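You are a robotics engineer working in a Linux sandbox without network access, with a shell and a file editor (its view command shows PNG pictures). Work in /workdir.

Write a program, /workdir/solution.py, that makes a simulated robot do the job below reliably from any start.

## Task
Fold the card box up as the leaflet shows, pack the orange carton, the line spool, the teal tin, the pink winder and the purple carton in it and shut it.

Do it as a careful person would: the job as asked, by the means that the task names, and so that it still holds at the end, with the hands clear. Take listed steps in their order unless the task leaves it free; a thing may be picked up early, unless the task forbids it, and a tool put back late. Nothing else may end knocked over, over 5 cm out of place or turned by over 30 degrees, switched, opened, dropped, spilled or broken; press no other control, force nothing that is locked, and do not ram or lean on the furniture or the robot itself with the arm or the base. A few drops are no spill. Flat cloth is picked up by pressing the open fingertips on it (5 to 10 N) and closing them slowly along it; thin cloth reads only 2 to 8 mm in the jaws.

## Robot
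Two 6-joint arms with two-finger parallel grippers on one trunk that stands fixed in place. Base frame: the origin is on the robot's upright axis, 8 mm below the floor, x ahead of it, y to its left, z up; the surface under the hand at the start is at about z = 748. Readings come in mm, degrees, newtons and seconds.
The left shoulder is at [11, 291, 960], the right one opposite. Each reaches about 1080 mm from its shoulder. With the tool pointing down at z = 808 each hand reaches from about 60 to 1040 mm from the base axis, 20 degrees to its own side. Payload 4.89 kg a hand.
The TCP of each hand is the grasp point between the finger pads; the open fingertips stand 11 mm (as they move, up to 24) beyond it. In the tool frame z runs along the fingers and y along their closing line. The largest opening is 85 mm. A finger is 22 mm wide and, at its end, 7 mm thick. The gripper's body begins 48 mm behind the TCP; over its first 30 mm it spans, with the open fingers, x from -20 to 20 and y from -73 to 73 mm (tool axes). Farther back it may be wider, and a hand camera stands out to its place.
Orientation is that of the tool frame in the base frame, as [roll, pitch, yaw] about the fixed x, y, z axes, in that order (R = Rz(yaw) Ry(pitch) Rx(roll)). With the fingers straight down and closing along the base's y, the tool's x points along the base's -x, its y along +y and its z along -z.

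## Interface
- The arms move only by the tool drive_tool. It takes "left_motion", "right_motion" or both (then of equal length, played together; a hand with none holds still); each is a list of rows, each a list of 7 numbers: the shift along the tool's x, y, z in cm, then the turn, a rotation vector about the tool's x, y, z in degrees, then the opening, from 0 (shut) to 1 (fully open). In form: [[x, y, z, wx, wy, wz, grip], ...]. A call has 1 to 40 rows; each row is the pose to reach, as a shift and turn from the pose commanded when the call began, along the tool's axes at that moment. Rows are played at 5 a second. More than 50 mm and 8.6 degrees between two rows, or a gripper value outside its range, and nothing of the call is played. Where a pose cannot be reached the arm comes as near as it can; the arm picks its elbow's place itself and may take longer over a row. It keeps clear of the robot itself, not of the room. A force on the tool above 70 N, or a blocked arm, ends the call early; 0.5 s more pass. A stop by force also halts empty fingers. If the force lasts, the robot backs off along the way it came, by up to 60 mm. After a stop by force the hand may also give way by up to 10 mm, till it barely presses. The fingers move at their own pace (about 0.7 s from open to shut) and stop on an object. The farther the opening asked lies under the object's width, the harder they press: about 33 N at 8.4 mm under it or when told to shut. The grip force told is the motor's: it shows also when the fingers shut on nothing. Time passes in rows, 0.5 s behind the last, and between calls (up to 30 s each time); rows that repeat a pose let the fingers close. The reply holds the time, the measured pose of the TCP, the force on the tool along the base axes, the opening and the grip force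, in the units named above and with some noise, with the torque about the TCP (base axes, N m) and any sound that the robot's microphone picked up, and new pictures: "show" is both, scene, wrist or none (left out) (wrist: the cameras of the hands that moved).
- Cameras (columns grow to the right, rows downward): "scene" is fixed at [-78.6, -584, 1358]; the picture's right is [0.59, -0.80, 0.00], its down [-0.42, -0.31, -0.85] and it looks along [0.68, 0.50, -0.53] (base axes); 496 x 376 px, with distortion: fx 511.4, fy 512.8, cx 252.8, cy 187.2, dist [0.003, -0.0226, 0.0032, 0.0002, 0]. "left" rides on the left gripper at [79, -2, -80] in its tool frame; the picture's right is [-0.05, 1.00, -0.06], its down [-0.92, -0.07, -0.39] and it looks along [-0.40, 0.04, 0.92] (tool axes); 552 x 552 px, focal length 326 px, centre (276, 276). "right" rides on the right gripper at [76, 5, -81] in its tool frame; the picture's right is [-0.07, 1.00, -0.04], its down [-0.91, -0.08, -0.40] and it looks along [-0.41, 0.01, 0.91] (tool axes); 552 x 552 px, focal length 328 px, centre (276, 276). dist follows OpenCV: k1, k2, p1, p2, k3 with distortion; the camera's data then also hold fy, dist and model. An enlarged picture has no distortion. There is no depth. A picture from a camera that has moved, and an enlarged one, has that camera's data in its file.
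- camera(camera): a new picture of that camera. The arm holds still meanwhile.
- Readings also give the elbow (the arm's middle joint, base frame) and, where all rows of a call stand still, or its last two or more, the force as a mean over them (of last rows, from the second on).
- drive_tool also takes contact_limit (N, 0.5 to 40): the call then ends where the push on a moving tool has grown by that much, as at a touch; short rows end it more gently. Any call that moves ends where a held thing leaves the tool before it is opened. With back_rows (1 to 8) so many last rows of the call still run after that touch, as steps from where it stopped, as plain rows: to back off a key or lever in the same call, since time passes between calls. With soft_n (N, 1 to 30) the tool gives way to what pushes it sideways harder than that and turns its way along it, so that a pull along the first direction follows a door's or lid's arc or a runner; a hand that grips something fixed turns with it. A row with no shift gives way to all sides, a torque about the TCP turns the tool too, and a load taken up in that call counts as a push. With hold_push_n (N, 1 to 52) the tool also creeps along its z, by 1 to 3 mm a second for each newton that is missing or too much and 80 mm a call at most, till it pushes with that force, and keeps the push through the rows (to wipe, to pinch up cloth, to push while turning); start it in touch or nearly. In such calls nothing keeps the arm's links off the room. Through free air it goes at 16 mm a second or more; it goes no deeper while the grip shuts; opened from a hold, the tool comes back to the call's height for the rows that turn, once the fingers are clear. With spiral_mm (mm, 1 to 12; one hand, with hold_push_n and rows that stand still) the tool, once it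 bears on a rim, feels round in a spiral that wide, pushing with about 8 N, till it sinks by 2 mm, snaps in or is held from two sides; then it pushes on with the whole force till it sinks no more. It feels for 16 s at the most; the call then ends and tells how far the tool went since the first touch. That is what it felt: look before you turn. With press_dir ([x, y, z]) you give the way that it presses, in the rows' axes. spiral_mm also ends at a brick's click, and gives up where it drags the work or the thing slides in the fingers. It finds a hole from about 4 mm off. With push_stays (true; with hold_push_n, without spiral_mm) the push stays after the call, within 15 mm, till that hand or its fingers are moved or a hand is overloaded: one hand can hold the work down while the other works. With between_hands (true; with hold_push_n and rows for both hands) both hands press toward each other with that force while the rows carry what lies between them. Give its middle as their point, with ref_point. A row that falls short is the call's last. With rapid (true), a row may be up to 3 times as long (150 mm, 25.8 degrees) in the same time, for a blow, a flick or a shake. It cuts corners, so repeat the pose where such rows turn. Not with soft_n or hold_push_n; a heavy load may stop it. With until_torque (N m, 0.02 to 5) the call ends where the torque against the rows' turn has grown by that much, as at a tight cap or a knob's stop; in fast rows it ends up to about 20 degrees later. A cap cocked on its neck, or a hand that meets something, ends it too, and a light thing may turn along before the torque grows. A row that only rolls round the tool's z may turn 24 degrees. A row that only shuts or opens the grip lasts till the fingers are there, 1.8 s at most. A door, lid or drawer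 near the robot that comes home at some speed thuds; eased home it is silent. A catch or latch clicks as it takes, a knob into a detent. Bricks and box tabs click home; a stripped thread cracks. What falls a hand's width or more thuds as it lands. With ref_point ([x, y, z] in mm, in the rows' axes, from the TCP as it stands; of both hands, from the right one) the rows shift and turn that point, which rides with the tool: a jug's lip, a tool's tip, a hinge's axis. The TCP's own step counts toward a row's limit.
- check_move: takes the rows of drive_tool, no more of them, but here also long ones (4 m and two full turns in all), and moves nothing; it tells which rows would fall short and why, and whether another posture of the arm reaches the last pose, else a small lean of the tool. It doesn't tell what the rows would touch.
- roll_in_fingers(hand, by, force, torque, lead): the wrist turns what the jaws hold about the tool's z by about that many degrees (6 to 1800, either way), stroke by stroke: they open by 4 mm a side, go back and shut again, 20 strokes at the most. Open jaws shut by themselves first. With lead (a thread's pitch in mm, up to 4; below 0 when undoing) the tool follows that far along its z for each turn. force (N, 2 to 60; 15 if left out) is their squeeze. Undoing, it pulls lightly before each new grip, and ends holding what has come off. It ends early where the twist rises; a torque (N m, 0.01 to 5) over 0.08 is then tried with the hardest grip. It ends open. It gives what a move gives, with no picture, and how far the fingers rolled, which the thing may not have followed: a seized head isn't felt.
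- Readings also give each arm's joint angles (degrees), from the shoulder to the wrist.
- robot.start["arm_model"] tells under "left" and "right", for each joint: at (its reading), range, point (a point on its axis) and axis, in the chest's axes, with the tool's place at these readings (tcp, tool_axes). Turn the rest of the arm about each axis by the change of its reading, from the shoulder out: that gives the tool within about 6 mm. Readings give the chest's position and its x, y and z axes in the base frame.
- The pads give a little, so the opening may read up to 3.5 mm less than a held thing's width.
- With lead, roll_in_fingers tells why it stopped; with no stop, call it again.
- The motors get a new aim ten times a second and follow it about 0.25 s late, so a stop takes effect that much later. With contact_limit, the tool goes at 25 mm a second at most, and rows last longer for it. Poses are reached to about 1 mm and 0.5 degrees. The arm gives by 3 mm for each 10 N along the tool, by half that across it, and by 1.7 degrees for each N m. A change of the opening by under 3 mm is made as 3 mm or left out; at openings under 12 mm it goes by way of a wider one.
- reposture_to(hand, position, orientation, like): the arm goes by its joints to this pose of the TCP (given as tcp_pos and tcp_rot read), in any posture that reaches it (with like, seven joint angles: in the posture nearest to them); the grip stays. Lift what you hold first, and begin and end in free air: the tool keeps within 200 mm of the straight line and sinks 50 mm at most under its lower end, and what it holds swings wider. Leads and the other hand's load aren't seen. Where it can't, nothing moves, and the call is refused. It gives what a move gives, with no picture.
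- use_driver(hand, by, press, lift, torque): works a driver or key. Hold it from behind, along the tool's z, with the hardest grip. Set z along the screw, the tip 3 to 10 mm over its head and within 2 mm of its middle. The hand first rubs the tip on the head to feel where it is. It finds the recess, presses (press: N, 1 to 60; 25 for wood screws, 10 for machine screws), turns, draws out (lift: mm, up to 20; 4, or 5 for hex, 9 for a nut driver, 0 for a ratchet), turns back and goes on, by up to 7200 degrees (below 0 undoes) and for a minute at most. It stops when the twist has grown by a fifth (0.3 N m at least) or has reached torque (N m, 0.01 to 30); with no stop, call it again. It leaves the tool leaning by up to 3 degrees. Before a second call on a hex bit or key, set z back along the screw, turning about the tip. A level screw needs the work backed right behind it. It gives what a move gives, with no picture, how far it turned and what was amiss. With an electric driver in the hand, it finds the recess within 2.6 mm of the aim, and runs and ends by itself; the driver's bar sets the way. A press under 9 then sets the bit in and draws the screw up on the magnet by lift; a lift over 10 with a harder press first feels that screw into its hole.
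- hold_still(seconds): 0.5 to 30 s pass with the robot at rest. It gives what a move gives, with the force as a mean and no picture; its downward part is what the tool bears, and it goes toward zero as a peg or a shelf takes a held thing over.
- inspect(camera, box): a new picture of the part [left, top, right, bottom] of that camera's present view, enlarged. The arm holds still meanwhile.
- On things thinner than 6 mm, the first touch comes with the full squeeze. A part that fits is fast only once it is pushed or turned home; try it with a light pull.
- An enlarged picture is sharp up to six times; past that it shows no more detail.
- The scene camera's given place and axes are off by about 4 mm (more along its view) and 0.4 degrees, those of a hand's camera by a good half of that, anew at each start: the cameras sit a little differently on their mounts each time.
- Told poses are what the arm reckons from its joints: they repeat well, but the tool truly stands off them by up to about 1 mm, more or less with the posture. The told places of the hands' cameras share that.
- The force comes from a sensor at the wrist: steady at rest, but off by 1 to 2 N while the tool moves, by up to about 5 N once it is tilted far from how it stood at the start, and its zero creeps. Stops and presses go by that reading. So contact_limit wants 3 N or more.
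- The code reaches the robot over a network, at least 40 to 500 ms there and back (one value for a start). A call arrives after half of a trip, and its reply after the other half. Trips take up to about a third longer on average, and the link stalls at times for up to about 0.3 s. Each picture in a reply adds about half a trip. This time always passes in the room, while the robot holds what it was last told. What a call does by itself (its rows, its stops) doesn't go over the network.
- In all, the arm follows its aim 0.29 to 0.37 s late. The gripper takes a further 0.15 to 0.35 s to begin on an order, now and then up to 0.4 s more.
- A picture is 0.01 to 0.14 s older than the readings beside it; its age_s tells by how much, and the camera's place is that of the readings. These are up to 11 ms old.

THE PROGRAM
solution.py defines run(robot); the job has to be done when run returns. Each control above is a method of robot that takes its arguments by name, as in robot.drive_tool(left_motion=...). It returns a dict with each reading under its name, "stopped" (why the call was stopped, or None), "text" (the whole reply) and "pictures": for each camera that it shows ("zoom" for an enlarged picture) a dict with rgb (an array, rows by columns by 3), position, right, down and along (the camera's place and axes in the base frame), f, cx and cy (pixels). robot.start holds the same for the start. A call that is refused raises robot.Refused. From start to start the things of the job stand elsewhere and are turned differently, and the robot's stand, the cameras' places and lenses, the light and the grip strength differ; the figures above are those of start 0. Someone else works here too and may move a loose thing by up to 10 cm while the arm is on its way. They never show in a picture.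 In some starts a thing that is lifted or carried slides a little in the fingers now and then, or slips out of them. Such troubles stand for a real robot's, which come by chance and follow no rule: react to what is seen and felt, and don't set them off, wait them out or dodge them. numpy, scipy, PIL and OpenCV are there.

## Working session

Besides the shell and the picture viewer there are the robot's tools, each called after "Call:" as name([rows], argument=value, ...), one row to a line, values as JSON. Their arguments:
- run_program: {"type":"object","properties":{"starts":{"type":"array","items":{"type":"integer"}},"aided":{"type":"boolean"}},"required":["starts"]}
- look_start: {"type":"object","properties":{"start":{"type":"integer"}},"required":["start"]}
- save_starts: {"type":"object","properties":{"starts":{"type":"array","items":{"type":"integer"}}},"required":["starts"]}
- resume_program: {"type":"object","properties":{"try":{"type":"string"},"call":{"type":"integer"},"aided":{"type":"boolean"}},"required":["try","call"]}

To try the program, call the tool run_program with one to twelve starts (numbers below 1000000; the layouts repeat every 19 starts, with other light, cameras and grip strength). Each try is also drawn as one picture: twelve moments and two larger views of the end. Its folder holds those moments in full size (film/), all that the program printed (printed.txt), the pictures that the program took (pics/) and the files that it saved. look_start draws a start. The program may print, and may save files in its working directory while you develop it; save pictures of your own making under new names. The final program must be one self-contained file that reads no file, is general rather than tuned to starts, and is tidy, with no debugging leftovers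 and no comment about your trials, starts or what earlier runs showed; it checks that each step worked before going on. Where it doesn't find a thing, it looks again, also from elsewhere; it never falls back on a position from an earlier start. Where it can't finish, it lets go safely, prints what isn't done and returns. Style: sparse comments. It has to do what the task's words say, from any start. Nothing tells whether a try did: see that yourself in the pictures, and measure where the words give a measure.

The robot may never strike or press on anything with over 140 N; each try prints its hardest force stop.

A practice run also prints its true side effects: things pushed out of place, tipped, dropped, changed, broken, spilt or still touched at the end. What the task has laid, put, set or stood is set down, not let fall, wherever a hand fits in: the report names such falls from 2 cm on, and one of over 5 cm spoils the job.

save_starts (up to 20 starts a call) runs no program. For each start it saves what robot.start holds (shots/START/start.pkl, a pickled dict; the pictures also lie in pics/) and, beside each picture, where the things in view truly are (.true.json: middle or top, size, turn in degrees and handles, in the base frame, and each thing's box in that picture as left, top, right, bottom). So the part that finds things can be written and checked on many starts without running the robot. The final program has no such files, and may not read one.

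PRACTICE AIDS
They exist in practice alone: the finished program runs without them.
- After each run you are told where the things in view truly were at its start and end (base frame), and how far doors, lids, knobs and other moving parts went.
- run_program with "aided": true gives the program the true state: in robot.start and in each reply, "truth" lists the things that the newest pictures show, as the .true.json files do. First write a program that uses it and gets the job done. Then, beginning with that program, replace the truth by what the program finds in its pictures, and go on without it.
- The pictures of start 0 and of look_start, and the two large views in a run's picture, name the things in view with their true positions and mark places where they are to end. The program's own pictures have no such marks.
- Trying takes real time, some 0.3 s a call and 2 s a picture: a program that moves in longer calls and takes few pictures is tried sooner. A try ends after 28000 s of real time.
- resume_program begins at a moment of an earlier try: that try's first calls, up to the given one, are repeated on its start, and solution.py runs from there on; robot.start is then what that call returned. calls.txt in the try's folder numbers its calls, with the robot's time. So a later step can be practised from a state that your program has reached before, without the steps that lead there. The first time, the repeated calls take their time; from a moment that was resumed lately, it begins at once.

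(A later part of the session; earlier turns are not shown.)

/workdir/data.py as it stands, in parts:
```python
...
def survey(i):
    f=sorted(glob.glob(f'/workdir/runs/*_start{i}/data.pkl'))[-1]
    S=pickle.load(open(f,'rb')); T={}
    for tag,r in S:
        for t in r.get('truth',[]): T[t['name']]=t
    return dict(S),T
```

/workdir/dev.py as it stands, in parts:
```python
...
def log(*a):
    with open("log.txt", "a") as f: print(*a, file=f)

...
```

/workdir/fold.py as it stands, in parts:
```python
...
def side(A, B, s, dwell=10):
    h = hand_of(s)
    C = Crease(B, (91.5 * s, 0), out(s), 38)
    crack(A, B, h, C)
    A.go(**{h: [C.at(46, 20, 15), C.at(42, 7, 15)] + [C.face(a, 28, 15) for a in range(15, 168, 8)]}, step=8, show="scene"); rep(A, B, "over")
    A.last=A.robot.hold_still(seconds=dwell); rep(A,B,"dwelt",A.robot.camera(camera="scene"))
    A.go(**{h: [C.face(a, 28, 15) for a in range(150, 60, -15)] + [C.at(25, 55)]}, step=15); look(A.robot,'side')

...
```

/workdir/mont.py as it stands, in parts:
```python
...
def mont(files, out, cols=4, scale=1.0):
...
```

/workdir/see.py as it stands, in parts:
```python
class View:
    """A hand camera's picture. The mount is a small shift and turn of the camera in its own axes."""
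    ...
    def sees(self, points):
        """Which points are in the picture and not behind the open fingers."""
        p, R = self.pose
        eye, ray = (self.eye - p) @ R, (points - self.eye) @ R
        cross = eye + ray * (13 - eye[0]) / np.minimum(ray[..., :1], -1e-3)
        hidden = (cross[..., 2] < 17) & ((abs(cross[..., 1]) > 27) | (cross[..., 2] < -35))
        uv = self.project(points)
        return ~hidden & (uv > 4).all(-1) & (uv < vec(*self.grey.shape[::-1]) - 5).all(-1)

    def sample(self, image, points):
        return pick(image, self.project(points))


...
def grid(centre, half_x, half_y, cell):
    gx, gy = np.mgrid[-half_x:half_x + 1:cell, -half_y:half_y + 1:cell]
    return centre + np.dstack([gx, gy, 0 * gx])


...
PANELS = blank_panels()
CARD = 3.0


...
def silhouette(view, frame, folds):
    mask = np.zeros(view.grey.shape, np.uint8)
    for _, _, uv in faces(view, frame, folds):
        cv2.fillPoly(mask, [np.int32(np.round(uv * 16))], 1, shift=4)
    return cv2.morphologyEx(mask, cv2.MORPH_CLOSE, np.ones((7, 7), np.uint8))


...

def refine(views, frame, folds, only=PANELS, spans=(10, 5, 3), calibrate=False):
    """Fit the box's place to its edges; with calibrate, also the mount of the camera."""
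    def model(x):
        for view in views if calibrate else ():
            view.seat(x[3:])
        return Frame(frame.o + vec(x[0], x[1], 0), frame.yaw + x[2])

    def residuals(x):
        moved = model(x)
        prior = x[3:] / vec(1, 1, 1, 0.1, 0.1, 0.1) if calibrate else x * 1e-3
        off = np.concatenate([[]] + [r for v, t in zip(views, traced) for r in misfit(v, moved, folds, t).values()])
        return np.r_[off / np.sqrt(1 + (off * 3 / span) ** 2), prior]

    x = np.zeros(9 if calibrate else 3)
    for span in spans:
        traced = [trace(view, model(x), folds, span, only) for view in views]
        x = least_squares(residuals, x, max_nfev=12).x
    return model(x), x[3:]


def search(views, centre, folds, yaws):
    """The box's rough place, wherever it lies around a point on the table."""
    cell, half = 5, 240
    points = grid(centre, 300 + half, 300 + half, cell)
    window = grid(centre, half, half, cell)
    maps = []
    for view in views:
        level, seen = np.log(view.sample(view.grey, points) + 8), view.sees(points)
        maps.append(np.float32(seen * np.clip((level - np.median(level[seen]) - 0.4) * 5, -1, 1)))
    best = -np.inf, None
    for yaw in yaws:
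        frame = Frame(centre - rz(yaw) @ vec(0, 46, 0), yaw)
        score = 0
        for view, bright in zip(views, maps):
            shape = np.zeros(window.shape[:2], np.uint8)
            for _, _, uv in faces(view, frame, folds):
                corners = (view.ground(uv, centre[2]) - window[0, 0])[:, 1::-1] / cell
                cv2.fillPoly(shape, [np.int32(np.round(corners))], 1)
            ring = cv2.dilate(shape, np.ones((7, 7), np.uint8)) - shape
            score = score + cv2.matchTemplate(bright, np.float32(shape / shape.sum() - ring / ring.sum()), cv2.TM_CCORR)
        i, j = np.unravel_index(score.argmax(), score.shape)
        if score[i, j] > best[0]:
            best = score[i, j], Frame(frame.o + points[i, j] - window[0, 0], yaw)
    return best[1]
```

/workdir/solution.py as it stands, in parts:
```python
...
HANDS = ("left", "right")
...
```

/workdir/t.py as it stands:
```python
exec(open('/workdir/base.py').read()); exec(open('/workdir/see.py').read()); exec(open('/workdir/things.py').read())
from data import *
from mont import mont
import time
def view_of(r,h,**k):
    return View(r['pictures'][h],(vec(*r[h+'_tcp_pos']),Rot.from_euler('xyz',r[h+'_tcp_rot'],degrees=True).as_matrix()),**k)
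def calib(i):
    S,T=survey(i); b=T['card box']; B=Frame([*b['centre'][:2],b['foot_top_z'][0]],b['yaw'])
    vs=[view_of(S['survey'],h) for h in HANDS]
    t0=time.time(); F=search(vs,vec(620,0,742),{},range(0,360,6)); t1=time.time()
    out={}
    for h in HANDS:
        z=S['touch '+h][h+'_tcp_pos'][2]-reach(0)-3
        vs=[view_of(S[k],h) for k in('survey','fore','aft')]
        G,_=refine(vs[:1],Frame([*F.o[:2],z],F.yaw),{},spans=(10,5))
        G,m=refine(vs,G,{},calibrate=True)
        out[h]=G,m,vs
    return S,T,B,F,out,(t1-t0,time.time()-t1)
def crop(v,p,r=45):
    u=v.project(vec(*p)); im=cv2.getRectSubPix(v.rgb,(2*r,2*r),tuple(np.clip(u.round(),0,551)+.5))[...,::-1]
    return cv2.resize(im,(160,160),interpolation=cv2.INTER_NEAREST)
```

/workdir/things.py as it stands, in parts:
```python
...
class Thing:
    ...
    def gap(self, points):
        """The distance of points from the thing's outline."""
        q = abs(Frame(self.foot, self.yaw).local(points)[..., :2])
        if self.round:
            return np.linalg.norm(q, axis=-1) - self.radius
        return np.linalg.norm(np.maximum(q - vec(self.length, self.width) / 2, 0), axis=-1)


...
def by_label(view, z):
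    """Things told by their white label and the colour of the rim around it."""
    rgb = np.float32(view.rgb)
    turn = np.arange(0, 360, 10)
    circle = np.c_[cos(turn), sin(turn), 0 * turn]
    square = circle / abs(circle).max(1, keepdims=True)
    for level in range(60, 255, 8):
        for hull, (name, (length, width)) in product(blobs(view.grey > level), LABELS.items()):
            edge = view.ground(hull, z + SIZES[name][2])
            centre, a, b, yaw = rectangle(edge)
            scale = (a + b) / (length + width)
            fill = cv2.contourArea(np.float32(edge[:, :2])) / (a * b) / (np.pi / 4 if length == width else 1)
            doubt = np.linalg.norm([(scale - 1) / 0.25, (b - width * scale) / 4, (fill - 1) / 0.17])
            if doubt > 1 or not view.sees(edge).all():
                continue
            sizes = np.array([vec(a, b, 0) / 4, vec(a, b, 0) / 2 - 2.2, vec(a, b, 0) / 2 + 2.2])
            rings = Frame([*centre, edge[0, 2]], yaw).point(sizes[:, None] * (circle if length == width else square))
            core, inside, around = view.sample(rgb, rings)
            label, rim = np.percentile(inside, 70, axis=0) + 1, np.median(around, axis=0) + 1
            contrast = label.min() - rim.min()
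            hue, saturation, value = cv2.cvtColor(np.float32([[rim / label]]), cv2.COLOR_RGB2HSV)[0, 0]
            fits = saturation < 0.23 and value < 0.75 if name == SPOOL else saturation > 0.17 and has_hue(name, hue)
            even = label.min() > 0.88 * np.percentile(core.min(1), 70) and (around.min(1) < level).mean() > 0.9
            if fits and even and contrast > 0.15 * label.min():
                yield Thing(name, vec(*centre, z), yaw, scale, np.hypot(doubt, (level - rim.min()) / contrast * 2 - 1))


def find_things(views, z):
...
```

View /workdir/v/a.png

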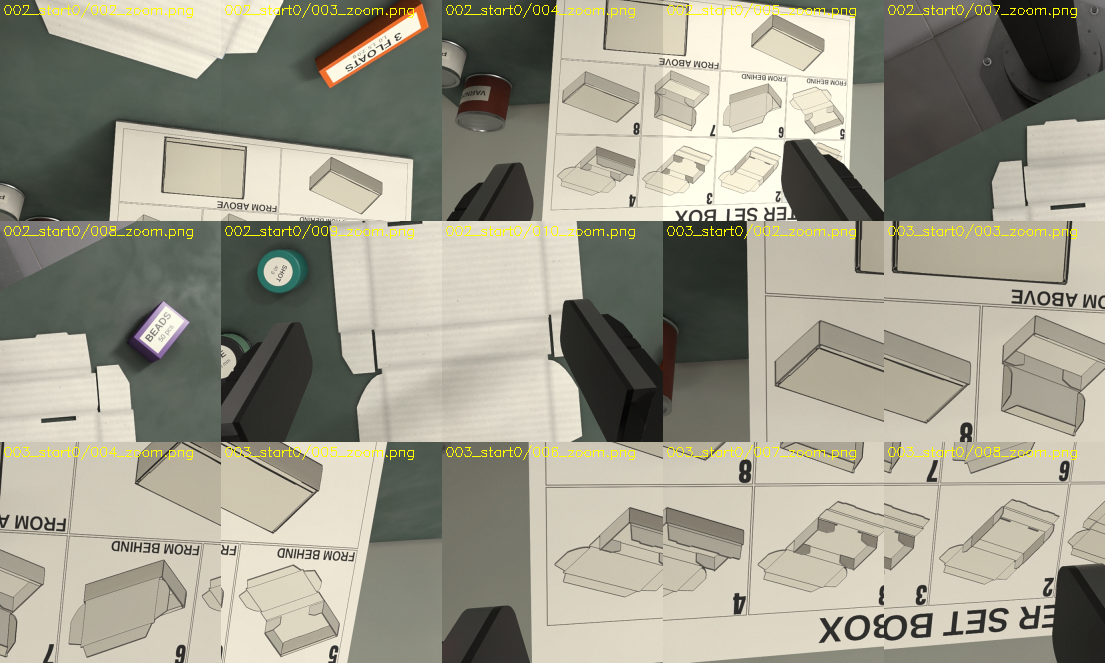

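```bash
cd /workdir && sed -n '/^def run/,$p' runs/030_start5/solution.py | cut -c1-200; sed -n '/^def run/,$p' runs/027_start5/solution.py | cut -c1-200; head -12 runs/027_start5/log.txt | cut -c1-180; grep -n "rocked\|seat" runs/025_start5/log.txt | cut -c1-200; head -32 runs/017_start5/log.txt | cut -c1-170; cat runs/034_start3/log.txt | cut -c1-200; python3 -c "
import pickle
S=pickle.load(open('runs/034_start3/data.pkl','rb'))
print(S[3][1]['text']); print(S[3][1].keys()); print(S[3][1]['stopped'])"
```

```text
def run(robot):
    robot=Spy(robot)
    A = Arms(robot)
    B0=Frame([770,-40,730.3],90)
    B = Frame([775,-34,730.3],91.4)
    W=Frame([0,0,730.3],0)
    A.cmd["right"]=B0.tip([-35,152,3+11*sin(20)-.48*42],tool(180,20,180),30)
    C=Crease(B,(40,205.3),90,28.7)
    A.go(left=[C.at(40,70,15),C.face(25,22,15)])
    A.go(left=[C.face(a,22,15) for a in range(30,131,10)],step=6,wait=3,show="wrist"); rep(A,B,"flap")
    A.go(left=[C.face(a,22,15) for a in range(120,40,-20)]+[C.at(30,70,15)],step=15,show="wrist"); rep(A,B,"flap")
    p,R,w=swung(1,34,20,30)
    A.go(left=[B.tip([130,130,100],tool(60),30),B.tip(p+50*vec(0,sin(34),cos(34)),R,w),B.tip(p,R,w)],step=20)
    A.go(left=B.tip(p,R,0),wait=4)
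    release(A,"right",70)
    A.go(right=W.tip([620,-300,170],tool(-90),0))
    A.go(left=[B.tip(*swung(1,a,a-14,0)) for a in np.linspace(34,0,6)])
    g=swung(1,0,-14,0)
    B2=Frame([660,20,730.3],180)
    A.go(left=[Frame(B.o+(B2.o-B.o)*t+35*Z,B.yaw+(B2.yaw-B.yaw)*t).tip(*g) for t in np.linspace(0,1,13)],step=20)
    B=B2
    A.go(left=B.tip(*g),step=8)
    A.go(left=B.tip(g[0],g[1],30),wait=3)
    A.go(left=B.tip(g[0]+70*Z,g[1],30))
    close(A,Frame([660,21,730.3],180))
def run(robot):
    robot=Spy(robot)
    A = Arms(robot)
    B0=Frame([770,-40,730.3],90)
    B = Frame([775,-34,730.3],91.4)
    W=Frame([0,0,730.3],0)
    A.cmd["right"]=B0.tip([-35,152,3+11*sin(20)-.48*42],tool(180,20,180),30)
    p,R,w=swung(1,34,20,30)
    A.go(left=[B.tip([130,130,100],tool(60),30),B.tip(p+50*vec(0,sin(34),cos(34)),R,w),B.tip(p,R,w)],step=20)
    A.go(left=B.tip(p,R,0),wait=4); rep(A,B,"pinch")
    release(A,"right",70)
    A.go(right=W.tip([620,-300,170],tool(-90),0))
    A.go(left=[B.tip(*swung(1,a,a-14,0)) for a in np.linspace(34,0,6)],show="wrist"); rep(A,B,"flat")
    g=swung(1,0,-14,0)
    B2=Frame([660,20,730.3],180)
    A.go(left=[Frame(B.o+(B2.o-B.o)*t+35*Z,B.yaw+(B2.yaw-B.yaw)*t).tip(*g) for t in np.linspace(0,1,13)],step=20)
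    B=B2
    A.go(left=B.tip(*g),step=8)
    A.go(left=B.tip(g[0],g[1],30),wait=3)
    A.go(left=B.tip(g[0]+70*Z,g[1],30),show="wrist"); rep(A,B,"turned")
    close(A,B)
2 pinch L tip[90.1,29.0,35.2] F[-2.7,-0.4,0.7] w3 R tip[-36.6,155.1,5.6] F[-2.5,5.9,44.3] w34
5 flat L tip[91.9,14.4,12.2] F[1.7,2.8,1.7] w3 R tip[-261.5,161.6,170.4] F[-0.8,0.4,0.0] w0 box[1,-1,2] 91 tilt0 BW=33 FW=89 IW=92 LBE=85 LS=90 RBE=83 RFE=89 RLW=94 RS=89 WT=86
9 turned L tip[91.8,14.3,83.2] F[1.1,-0.4,0.1] w30 R tip[39.7,319.4,170.0] F[0.1,0.7,0.1] w0 box[0,-1,2] 180 tilt0 BW=33 FW=89 IW=92 LBE=84 LF=43 RBE=83 RFE=89 RLW=94 RS=89 WT=86
   !10 left hand out of reach, approached as far as the arm can: row 10 (row 10: joint 6 at its end (1 is at the shoulder); short by 2.0 mm and 4.0 degrees)
11 held L tip[53.3,-13.5,71.7] F[1.7,-0.7,1.1] w0 R tip[22.1,280.6,152.4] F[-0.2,1.0,0.0] w0
12 up L tip[53.4,-13.5,71.7] F[1.4,-0.5,0.9] w0 R tip[22.7,109.4,181.5] F[0.2,1.1,0.1] w0 box[0,-1,2] 180 tilt0 BW=33 FW=89 IW=92 LS=90 LF=43 RBE=83 RFE=89 RLW=94 RS=89 WT=86
13 lid30 L tip[53.4,-13.6,71.7] F[1.6,-0.6,1.3] w0 R tip[22.2,78.8,146.1] F[-0.4,1.4,0.7] w0 box[0,-1,2] 180 tilt0 BW=33 FW=89 IW=92 LLW=94 LF=43 RBE=83 RFE=89 RLW=94 RS=89 WT=86
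14 lid55 L tip[53.4,-13.5,71.7] F[1.7,-0.5,1.0] w0 R tip[22.4,72.3,113.0] F[-0.7,0.7,0.4] w0 box[0,-1,2] 180 tilt0 BW=33 FW=89 IW=92 LLW=94 LF=43 RBE=83 RFE=89 RLW=94 RS=89 WT=86
15 back L tip[53.4,-13.6,71.7] F[1.7,-0.7,1.0] w0 R tip[22.7,140.6,160.7] F[-0.0,0.4,0.3] w0 box[0,-1,2] 180 tilt0 BW=33 FW=89 IW=92 LFE=89 LF=43 RBE=83 RFE=89 RLW=94 RS=89 WT=86
17 again L tip[53.4,-13.6,71.7] F[1.7,-0.4,0.8] w0 R tip[22.4,105.9,105.9] F[0.3,2.0,0.9] w60 box[0,-1,2] 180 tilt0 BW=33 FW=89 IW=92 LLW=94 LF=43 RBE=83 RFE=89 RLW=94 RS=89 WT=86
   !18 left hand out of reach, approached as far as the arm can: row 3 (row 3: joint 6 at its end (1 is at the shoulder); short by 3.0 mm and 4.0 degrees)
18 rail L tip[49.7,-20.7,90.2] F[1.4,-0.3,-0.4] w0 R tip[22.5,106.1,105.9] F[0.1,2.0,0.7] w60 box[0,-1,2] 180 tilt0 BW=33 FW=89 IW=92 LBE=84 LLW=94 LF=43 RBE=83 RLW=94 RS=89 WT=86
1:3 seat L tip[-60.7,30.0,80.9] F[0.9,-1.3,0.9] w60 R tip[-0.5,-55.5,40.1] F[-0.2,-2.0,18.6] w0 box[0,0,2] -74 tilt0 FW=90 IW=92 LBE=85 LFE=90 LS=90 RFE=90 RS=90 WT=86
2:4 seated L tip[-60.6,30.3,80.6] F[0.3,-1.3,0.9] w60 R tip[0.1,-56.8,70.8] F[0.1,0.5,0.1] w0 box[0,0,2] -74 tilt0 FW=89 IW=91 LBE=85 LFE=89 LS=90 RFE=89 RS=90 WT=87
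11:    rocked FW=89 IW=92 LBE=85 LFE=90 LS=90 WT=87
3 hold L tip[-35.0,0.9,5.6] F[-3.2,-5.1,38.0] w34 R tip[149.7,-0.0,120.8] F[0.2,-0.5,0.1] w0
5 push L tip[-35.0,0.9,5.5] F[-3.6,-5.3,38.2] w34 R tip[140.2,0.3,0.1] F[16.5,-0.9,0.4] w0
6 lifted L tip[-35.2,1.0,5.5] F[-4.0,-5.0,37.4] w34 R tip[120.4,0.5,34.1] F[10.6,-3.2,11.3] w0
8 over L tip[-35.2,1.0,5.5] F[-4.0,-4.5,37.4] w34 R tip[78.7,0.4,15.7] F[12.5,-6.3,18.8] w0 box[0,0,2] -75 tilt0 RBE=-21 RFE=-21 RS=144
10 dwelt L tip[-35.2,1.3,5.6] F[-3.9,-5.0,36.2] w34 R tip[75.4,0.6,10.4] F[4.5,-2.0,8.5] w0 box[0,0,2] -75 tilt0 RBE=-69 RFE=-69 RS=157
    side RBE=-38 RFE=-38 RS=94
13 unhold L tip[-149.9,-0.4,80.4] F[-0.1,-0.3,0.6] w0 R tip[126.8,0.9,54.6] F[0.3,-0.1,-0.5] w0
15 hold L tip[-150.4,-1.0,81.0] F[0.1,-0.2,0.6] w0 R tip[35.2,1.1,5.7] F[-0.5,-5.4,39.5] w34
17 push L tip[-139.7,-0.0,0.7] F[-17.1,-0.6,3.6] w0 R tip[35.6,1.2,5.7] F[1.0,-4.6,39.2] w34
18 lifted L tip[-118.5,0.8,33.7] F[-9.7,-0.9,11.6] w0 R tip[37.0,1.4,5.8] F[2.5,-5.0,39.8] w34
20 over L tip[-76.7,0.2,15.4] F[-11.6,-5.9,18.3] w0 R tip[37.0,1.4,5.8] F[2.8,-4.4,39.3] w34 box[1,1,2] -75 tilt0 LBE=-21 LFE=-21 LS=145 RBE=-38 RFE=-38 RS=93
22 dwelt L tip[-73.9,0.7,10.8] F[-1.8,-1.4,7.7] w0 R tip[37.0,1.7,5.7] F[2.6,-4.7,39.0] w34 box[1,2,2] -75 tilt0 LBE=-64 LFE=-64 LS=156 RBE=-38 RFE=-38 RS=93
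    side LBE=-36 LFE=-36 LS=93 RBE=-38 RFE=-38 RS=93
    ears LFE=85 LS=88 RBE=-38 RFE=-38 RS=93
33 upright L tip[-103.3,0.1,26.3] F[-0.9,-0.4,-0.1] w0 R tip[36.9,2.5,5.6] F[1.4,-4.9,40.0] w34 box[1,2,2] -75 tilt0 LBE=85 LFE=85 LS=88 RBE=-38 RFE=-38 RS=93
    free LBE=85 LFE=85 LS=89 RBE=-38 RFE=-38 RS=93
37 unhold L tip[-149.6,0.9,79.8] F[0.5,-0.4,-0.1] w0 R tip[150.6,-0.1,80.5] F[-0.1,0.3,-0.6] w0
39 hold L tip[-34.9,-0.4,5.3] F[-2.8,-10.4,38.5] w0 R tip[150.2,-0.7,81.1] F[-0.1,0.0,0.2] w0
    ears LBE=85 LFE=85 LS=89 RFE=80 RS=87
48 upright L tip[-34.3,0.9,5.3] F[-1.7,-7.9,38.2] w0 R tip[104.5,0.2,26.6] F[3.8,0.8,-0.3] w0 box[2,3,2] -75 tilt0 LBE=85 LFE=85 LS=88 RBE=83 RFE=80 RS=92
    free LBE=85 LFE=85 LS=89 RBE=84 RFE=80 RS=92
53 push L tip[-34.0,1.5,5.3] F[-0.7,-5.8,37.2] w0 R tip[-44.7,-150.6,0.0] F[0.5,-12.4,3.1] w0
54 lifted L tip[-34.3,4.7,5.2] F[0.2,3.1,34.9] w0 R tip[-45.1,-125.6,36.7] F[-1.1,-11.5,12.4] w0
    cracked IW=24 LBE=85 LFE=85 LS=89 RBE=84 RFE=80 WT=2
[ 20.         -54.84424767   0.        ]
59 up L tip[-34.9,5.6,5.4] F[-1.0,8.3,34.5] w0 R tip[20.6,-57.7,62.8] F[1.9,-14.8,2.6] w0 box[1,9,2] -73 tilt0 FW=67 IW=45 LBE=85 LFE=87 LS=88 RBE=83 RFE=86 RS=86 WT=12
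   !6 stopped in row 8 (left hand): touch
6 touch L tip[-0.4,0.1,2.3] F[0.6,-0.4,1.3] w0 R tip[-34.3,-256.2,200.0] F[-0.5,0.3,0.2] w85
   !12 stopped in row 7 (right hand): touch
12 touch L tip[-66.7,342.5,200.1] F[-0.3,-0.0,0.1] w85 R tip[-0.2,-0.0,2.5] F[0.0,0.0,0.7] w0
time: 20.3
left_tcp_pos: [576.6, -114.9, 767.3]
left_tcp_rot: [180.0, 0.0, 119.9]
left_contact_force: [0.6, -0.4, 1.3]
left_ft_torque: [0.01, 0.06, 0.03]
left_gripper_width: 0.0
left_finger_force: 19.3
left_joint angles: [35.6, 48.2, 0.0, 78.4, 126.6, 90.0, -24.5]
left_elbow: [313.9, 230.1, 1243.0]
right_tcp_pos: [529.3, -369.1, 951.3]
right_tcp_rot: [179.9, 0.1, -119.9]
right_contact_force: [-0.5, 0.3, 0.2]
right_ft_torque: [-0.05, -0.04, 0.0]
right_gripper_width: 85.1
right_finger_force: 0.1
right_joint angles: [-10.4, 1.4, 0.0, 117.8, 119.2, 89.9, -70.4]
right_elbow: [72.0, -414.9, 1385.1]
left joints allow a turn about the tool's z of: [150.0, -200.0]
chest position: [-0.1, 0.0, 960.2]
chest axes: [[1.0, 0.0, 0.0], [0.0, 1.0, 0.0], [0.0, 0.0, 1.0]]
stopped in row 8 (left hand): the force on the tool changed by as much as was asked; the commanded pose now lies on the row's line, as far along as the tool got
dict_keys(['stopped', 'text', 'time', 'left_tcp_pos', 'left_tcp_rot', 'left_contact_force', 'left_ft_torque', 'left_gripper_width', 'left_finger_force', 'left_joint angles', 'left_elbow', 'right_tcp_pos', 'right_tcp_rot', 'right_contact_force', 'right_ft_torque', 'right_gripper_width', 'right_finger_force', 'right_joint angles', 'right_elbow', "left joints allow a turn about the tool's z of", 'chest position', 'chest axes', 'stopped in row 8 (left hand)', 'truth', 'pictures'])
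stopped in row 8 (left hand): the force on the tool changed by as much as was asked; the commanded pose now lies on the row's line, as far along as the tool got
```

```bash
cd /workdir && cp base.py old/base2.py && cp see.py old/see1.py && mv fold.py close.py old_*.py main.py old/ 2>/dev/null; cat > base.py <<'EOF'
"""Folds the card box, packs five things in it and shuts it. Lengths are in mm, angles in degrees."""
from itertools import product

import cv2
import numpy as np
from scipy.optimize import least_squares
from scipy.spatial.transform import Rotation as Rot

LEFT, RIGHT = HANDS = ("left", "right")
SIGN = {LEFT: 1, RIGHT: -1}
OTHER = {LEFT: RIGHT, RIGHT: LEFT}
DOWN = np.diag([-1.0, 1.0, -1.0])
X, Y, Z = np.eye(3)
norm = np.linalg.norm


class Missed(Exception):
    """A step did not come out as meant."""


def expect(condition, complaint):
    if not condition:
        raise Missed(complaint)


def vec(*a):
    return np.array(a, float)


def rot(axis, deg):
    return Rot.from_rotvec(vec(*axis) * deg, degrees=True).as_matrix()


def rz(deg):
    return rot(Z, deg)


def sin(deg):
    return np.sin(np.radians(deg))


def cos(deg):
    return np.cos(np.radians(deg))


def wrap(deg, period=360):
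    return (deg + period / 2) % period - period / 2


def reach(width):
    """How far the fingertips stand beyond the TCP at this opening."""
    return np.sqrt(57.2 ** 2 - (max(width, 0.0) / 2 - 5.2) ** 2) - 33.0


def tip(p, R, width=0.0):
    """The pose that puts the point between the fingertips at p."""
    return vec(*p) - R[:, 2] * reach(width), R, width


def tool(camera, lean=0.0):
    """Fingers down with the camera at a bearing, the wrist then leant toward the camera's side."""
    return rot([-sin(camera), cos(camera), 0], lean) @ rz(camera - 180) @ DOWN


def split(R):
    """A tool's lean, as a rotation vector, and its camera's bearing within the wrist's range."""
    axis = np.cross(-Z, R[:, 2])
    lean = axis / max(norm(axis), 1e-9) * np.degrees(np.arctan2(norm(axis), -R[2, 2]))
    x = Rot.from_rotvec(-lean, degrees=True).apply(R[:, 0])
    return vec(*lean[:2], np.degrees(np.arctan2(x[1], x[0])) % 360)


def blend(a, b, t):
    u, v, bearing = split(a[1]) * (1 - t) + split(b[1]) * t
    return a[0] + (b[0] - a[0]) * t, rot([u, v, 0], 1) @ tool(bearing), b[2]


def stretch(hand, pose):
    """The span that the upper arm and the forearm have to bridge."""
    p, R, _ = pose
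    s = SIGN[hand]
    wrist = p - 242 * R[:, 2] - vec(60, 420 * s, 960)
    heading = np.degrees(np.arctan2(wrist[1], wrist[0]) + s * np.arcsin(min(1, 134 / norm(wrist[:2]))))
    across = vec(-sin(heading), cos(heading), 0)
    link = np.cross(R[:, 2], across)
    return norm(wrist + s * 134 * across - 100 * link / norm(link))


def reaches(hand, pose):
    return stretch(hand, pose) < 790 and abs(split(pose[1])[2] - 180 + 18 * SIGN[hand]) <= 128


class Frame:
    def __init__(self, origin, yaw):
        self.o, self.yaw, self.R = vec(*origin), yaw, rz(yaw)

    def point(self, p):
        return self.o + np.asarray(p, float) @ self.R.T

    def local(self, p):
        return (np.asarray(p, float) - self.o) @ self.R

    def tip(self, p, R, width=0.0):
        return tip(self.point(p), self.R @ R, width)


class Arms:
    """Drives the hands through poses: TCP, tool axes and opening."""

    def __init__(self, robot):
        self.robot, self.last = robot, robot.start
        self.table = 742.0
        self.offset = {h: np.zeros(3) for h in HANDS}
        self.mount = {h: np.zeros(6) for h in HANDS}
        self.cmd = {h: (*self.pose(h), self.width(h)) for h in HANDS}

    def pose(self, h):
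        R = Rot.from_euler("xyz", self.last[h + "_tcp_rot"], degrees=True).as_matrix()
        return vec(*self.last[h + "_tcp_pos"]) - self.offset[h], R

    def width(self, h):
        return self.last[h + "_gripper_width"]

    def force(self, h):
        return vec(*self.last[h + "_contact_force"])

    def fingertip(self, h):
        p, R = self.pose(h)
        return p + R[:, 2] * reach(self.width(h))

    def sync(self, hands):
        for h in hands:
            self.cmd[h] = (*self.pose(h), self.cmd[h][2])

    def drive(self, paths, step=45.0, wait=0, **options):
        """Play the hands' paths together; tell whether a touch that was asked for ended them."""
        paths = {h: [self.cmd[h], *path, *path[-1:] * wait] for h, path in paths.items()}
        marks = list(zip(*paths.values()))
        rows = []
        for before, after in zip(marks, marks[1:]):
            legs = list(zip(before, after))
            count = int(max(max(norm(b[0] - a[0]) / step, norm(split(b[1]) - split(a[1])) / 8) for a, b in legs)) + 1
            rows += [[blend(a, b, (k + 1) / count) for a, b in legs] for k in range(count)]
        for first in range(0, len(rows), 40):
            poses = dict(zip(paths, zip(*rows[first:first + 40])))
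            motions = {h + "_motion": [self.row(h, *pose) for pose in poses[h]] for h in paths}
            self.last = self.robot.drive_tool(**motions, **options)
            self.cmd.update({h: poses[h][-1] for h in paths})
            if self.last["stopped"]:
                self.sync(HANDS)
                expect("as was asked" in self.last["stopped"], self.last["stopped"])
                return True
            if "out of reach" in self.last["text"]:
                self.sync(paths)
                raise Missed("a pose is out of reach")
        return False

    def row(self, h, p, R, width):
        p0, R0, _ = self.cmd[h]
        turn = Rot.from_matrix(R0.T @ R).as_rotvec(degrees=True)
        return np.r_[(p - p0) @ R0 / 10, turn, np.clip(width / 85, 0, 1)].tolist()

    def move(self, h, *poses, **options):
        return self.drive({h: poses}, **options)

    def lower(self, h, pose):
        """Go where nothing should be in the way."""
        expect(not self.move(h, pose, step=5, contact_limit=9), "the fingers met something")

    def travel(self, goals, **options):
        """Bring empty hands to poses in free air, passing over the box."""
        def high(p, R, width):
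            return vec(*p[:2], max(p[2], self.table + 170)), R, width

        self.drive({h: [high(*self.cmd[h]), high(*goal), goal] for h, goal in goals.items()}, wait=1, **options)
        self.sync(goals)

    def look(self, goals):
        """Views from these poses, or from as near them as the arms reach."""
        for h, (p, R, width) in goals.items():
            while stretch(h, (p, R, width)) > 790 and p[0] > 300:
                p = p - 5 * X
            goals[h] = p, R, width
        self.travel(goals, show="wrist")
        return [self.view(h) for h in goals]

    def view(self, h):
        return View(self.last["pictures"][h], self.pose(h), self.mount[h], self.offset[h])

    def release(self, h, by=60):
        p, R, width = self.cmd[h]
        self.move(h, (p + by * Z, R, width + 25), step=8)

    def pause(self, seconds):
        self.last = self.robot.hold_still(seconds=seconds)
EOF
python3 - <<'EOF'
import re
s=open('/workdir/see.py').read()
s=s.replace("np.linalg.norm","norm")
s=s.replace("hidden = (cross[..., 2] < 17) & ((abs(cross[..., 1]) > 27) | (cross[..., 2] < -35))",
"across, along = abs(cross[..., 1]), cross[..., 2]\n        hidden = (along < 17) & ((across > 27) | (along < -35)) & (across < 66 - along / 2)")
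s=s.replace('''def refine(views, frame, folds, only=PANELS, spans=(10, 5, 3), calibrate=False):''','''def refine(views, frame, folds, only=PANELS, spans=(10, 5, 3), calibrate=False):''')
open('/workdir/see.py','w').write(s)
s=open('/workdir/things.py').read()
s=s.replace("np.linalg.norm","norm").replace("saturation > 0.17","saturation > 0.13")
s+='''

def table_map(views, box, things):
    """Points around the flat blank, and how far each lies from anything but bare table, the blank and the things."""
    points = grid(box.point(BLANK_MIDDLE), 520, 520, 5)
    around = abs(norm(points - box.point(BLANK_MIDDLE), axis=2) - 200) < 30
    votes, blank = 0, False
    for view in views:
        seen = view.sees(points)
        card = view.sample(silhouette(view, box, {}), points) * seen > 0
        if card.any() and (seen & around).any():
            green = view.sample(np.float32(np.log(cv2.blur(view.rgb, (5, 5)) + 4.0) @ [-0.5, 1, -0.5]), points)
            green -= np.median(green[card])
            usual = np.median(green[seen & around])
            votes = votes + seen * np.where((green > max(0.035, usual / 2)) & (green < usual + 0.12), 1, -1)
            blank = blank | card
    free = (votes > 0) | (cv2.dilate(np.uint8(blank), np.ones((7, 7), np.uint8)) > 0)
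    for thing in things:
        free |= thing.gap(points) < 22
    free = cv2.medianBlur(np.uint8(free), 5)
    count, patches, stats, _ = cv2.connectedComponentsWithStats(1 - free)
    free[stats[patches, cv2.CC_STAT_AREA] < 60] = 1
    return points, 5 * cv2.distanceTransform(np.pad(free, 1), cv2.DIST_L2, 5)[1:-1, 1:-1]
'''
open('/workdir/things.py','w').write(s)
s=open('/workdir/see.py').read()
s=s.replace("CARD = 3.0\n","LID = (\"back\", \"lid\", \"flap\", (\"wing\", 1), (\"wing\", -1))\nCARD = 3.0\nBLANK_MIDDLE = vec(0, 46, 0)\n").replace("rz(yaw) @ vec(0, 46, 0)","rz(yaw) @ BLANK_MIDDLE")
open('/workdir/see.py','w').write(s)
EOF
cat > tm.py <<'EOF'
from t import *
CAL=pickle.load(open('cal.pkl','rb'))
ims=[]
for i in range(12):
    S,T=survey(i); o,yaw,_=CAL[i]['left']; B=Frame(o,yaw)
    vs=[view_of(S[k],h,mount=CAL[i][h][2]) for h in HANDS for k in('survey','fore','aft')]
    t0=time.time(); th=find_things(vs,o[2]); t1=time.time()
    P,c=table_map(vs,B,th.values()); print(i,len(th),round(t1-t0,1),round(time.time()-t1,1),c[104,104],c.max())
    im=cv2.applyColorMap(np.uint8(np.clip(c,0,255)),cv2.COLORMAP_JET); im[c==0]=0; cv2.circle(im,(104,104),41,(255,255,255))
    ims.append(im[::-1,::-1])
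mont(ims,'v/a.png',6,1)
EOF
python3 tm.py
```

```text
0 5 0.7 0.1 225.0 268.62796
1 5 0.7 0.1 207.72095 259.64343
2 5 0.7 0.1 233.70544 265.0
3 5 0.7 0.1 180.0 262.9535
4 5 0.8 0.1 255.0 261.969
5 5 0.7 0.1 251.65894 271.89148
6 5 0.8 0.1 209.78296 255.67444
7 5 1.0 0.1 215.0 265.90698
8 5 0.9 0.1 211.72096 255.9845
9 4 0.7 0.1 241.89148 269.9225
10 5 0.6 0.1 185.0 215.0
11 5 0.7 0.1 240.0 255.0
```

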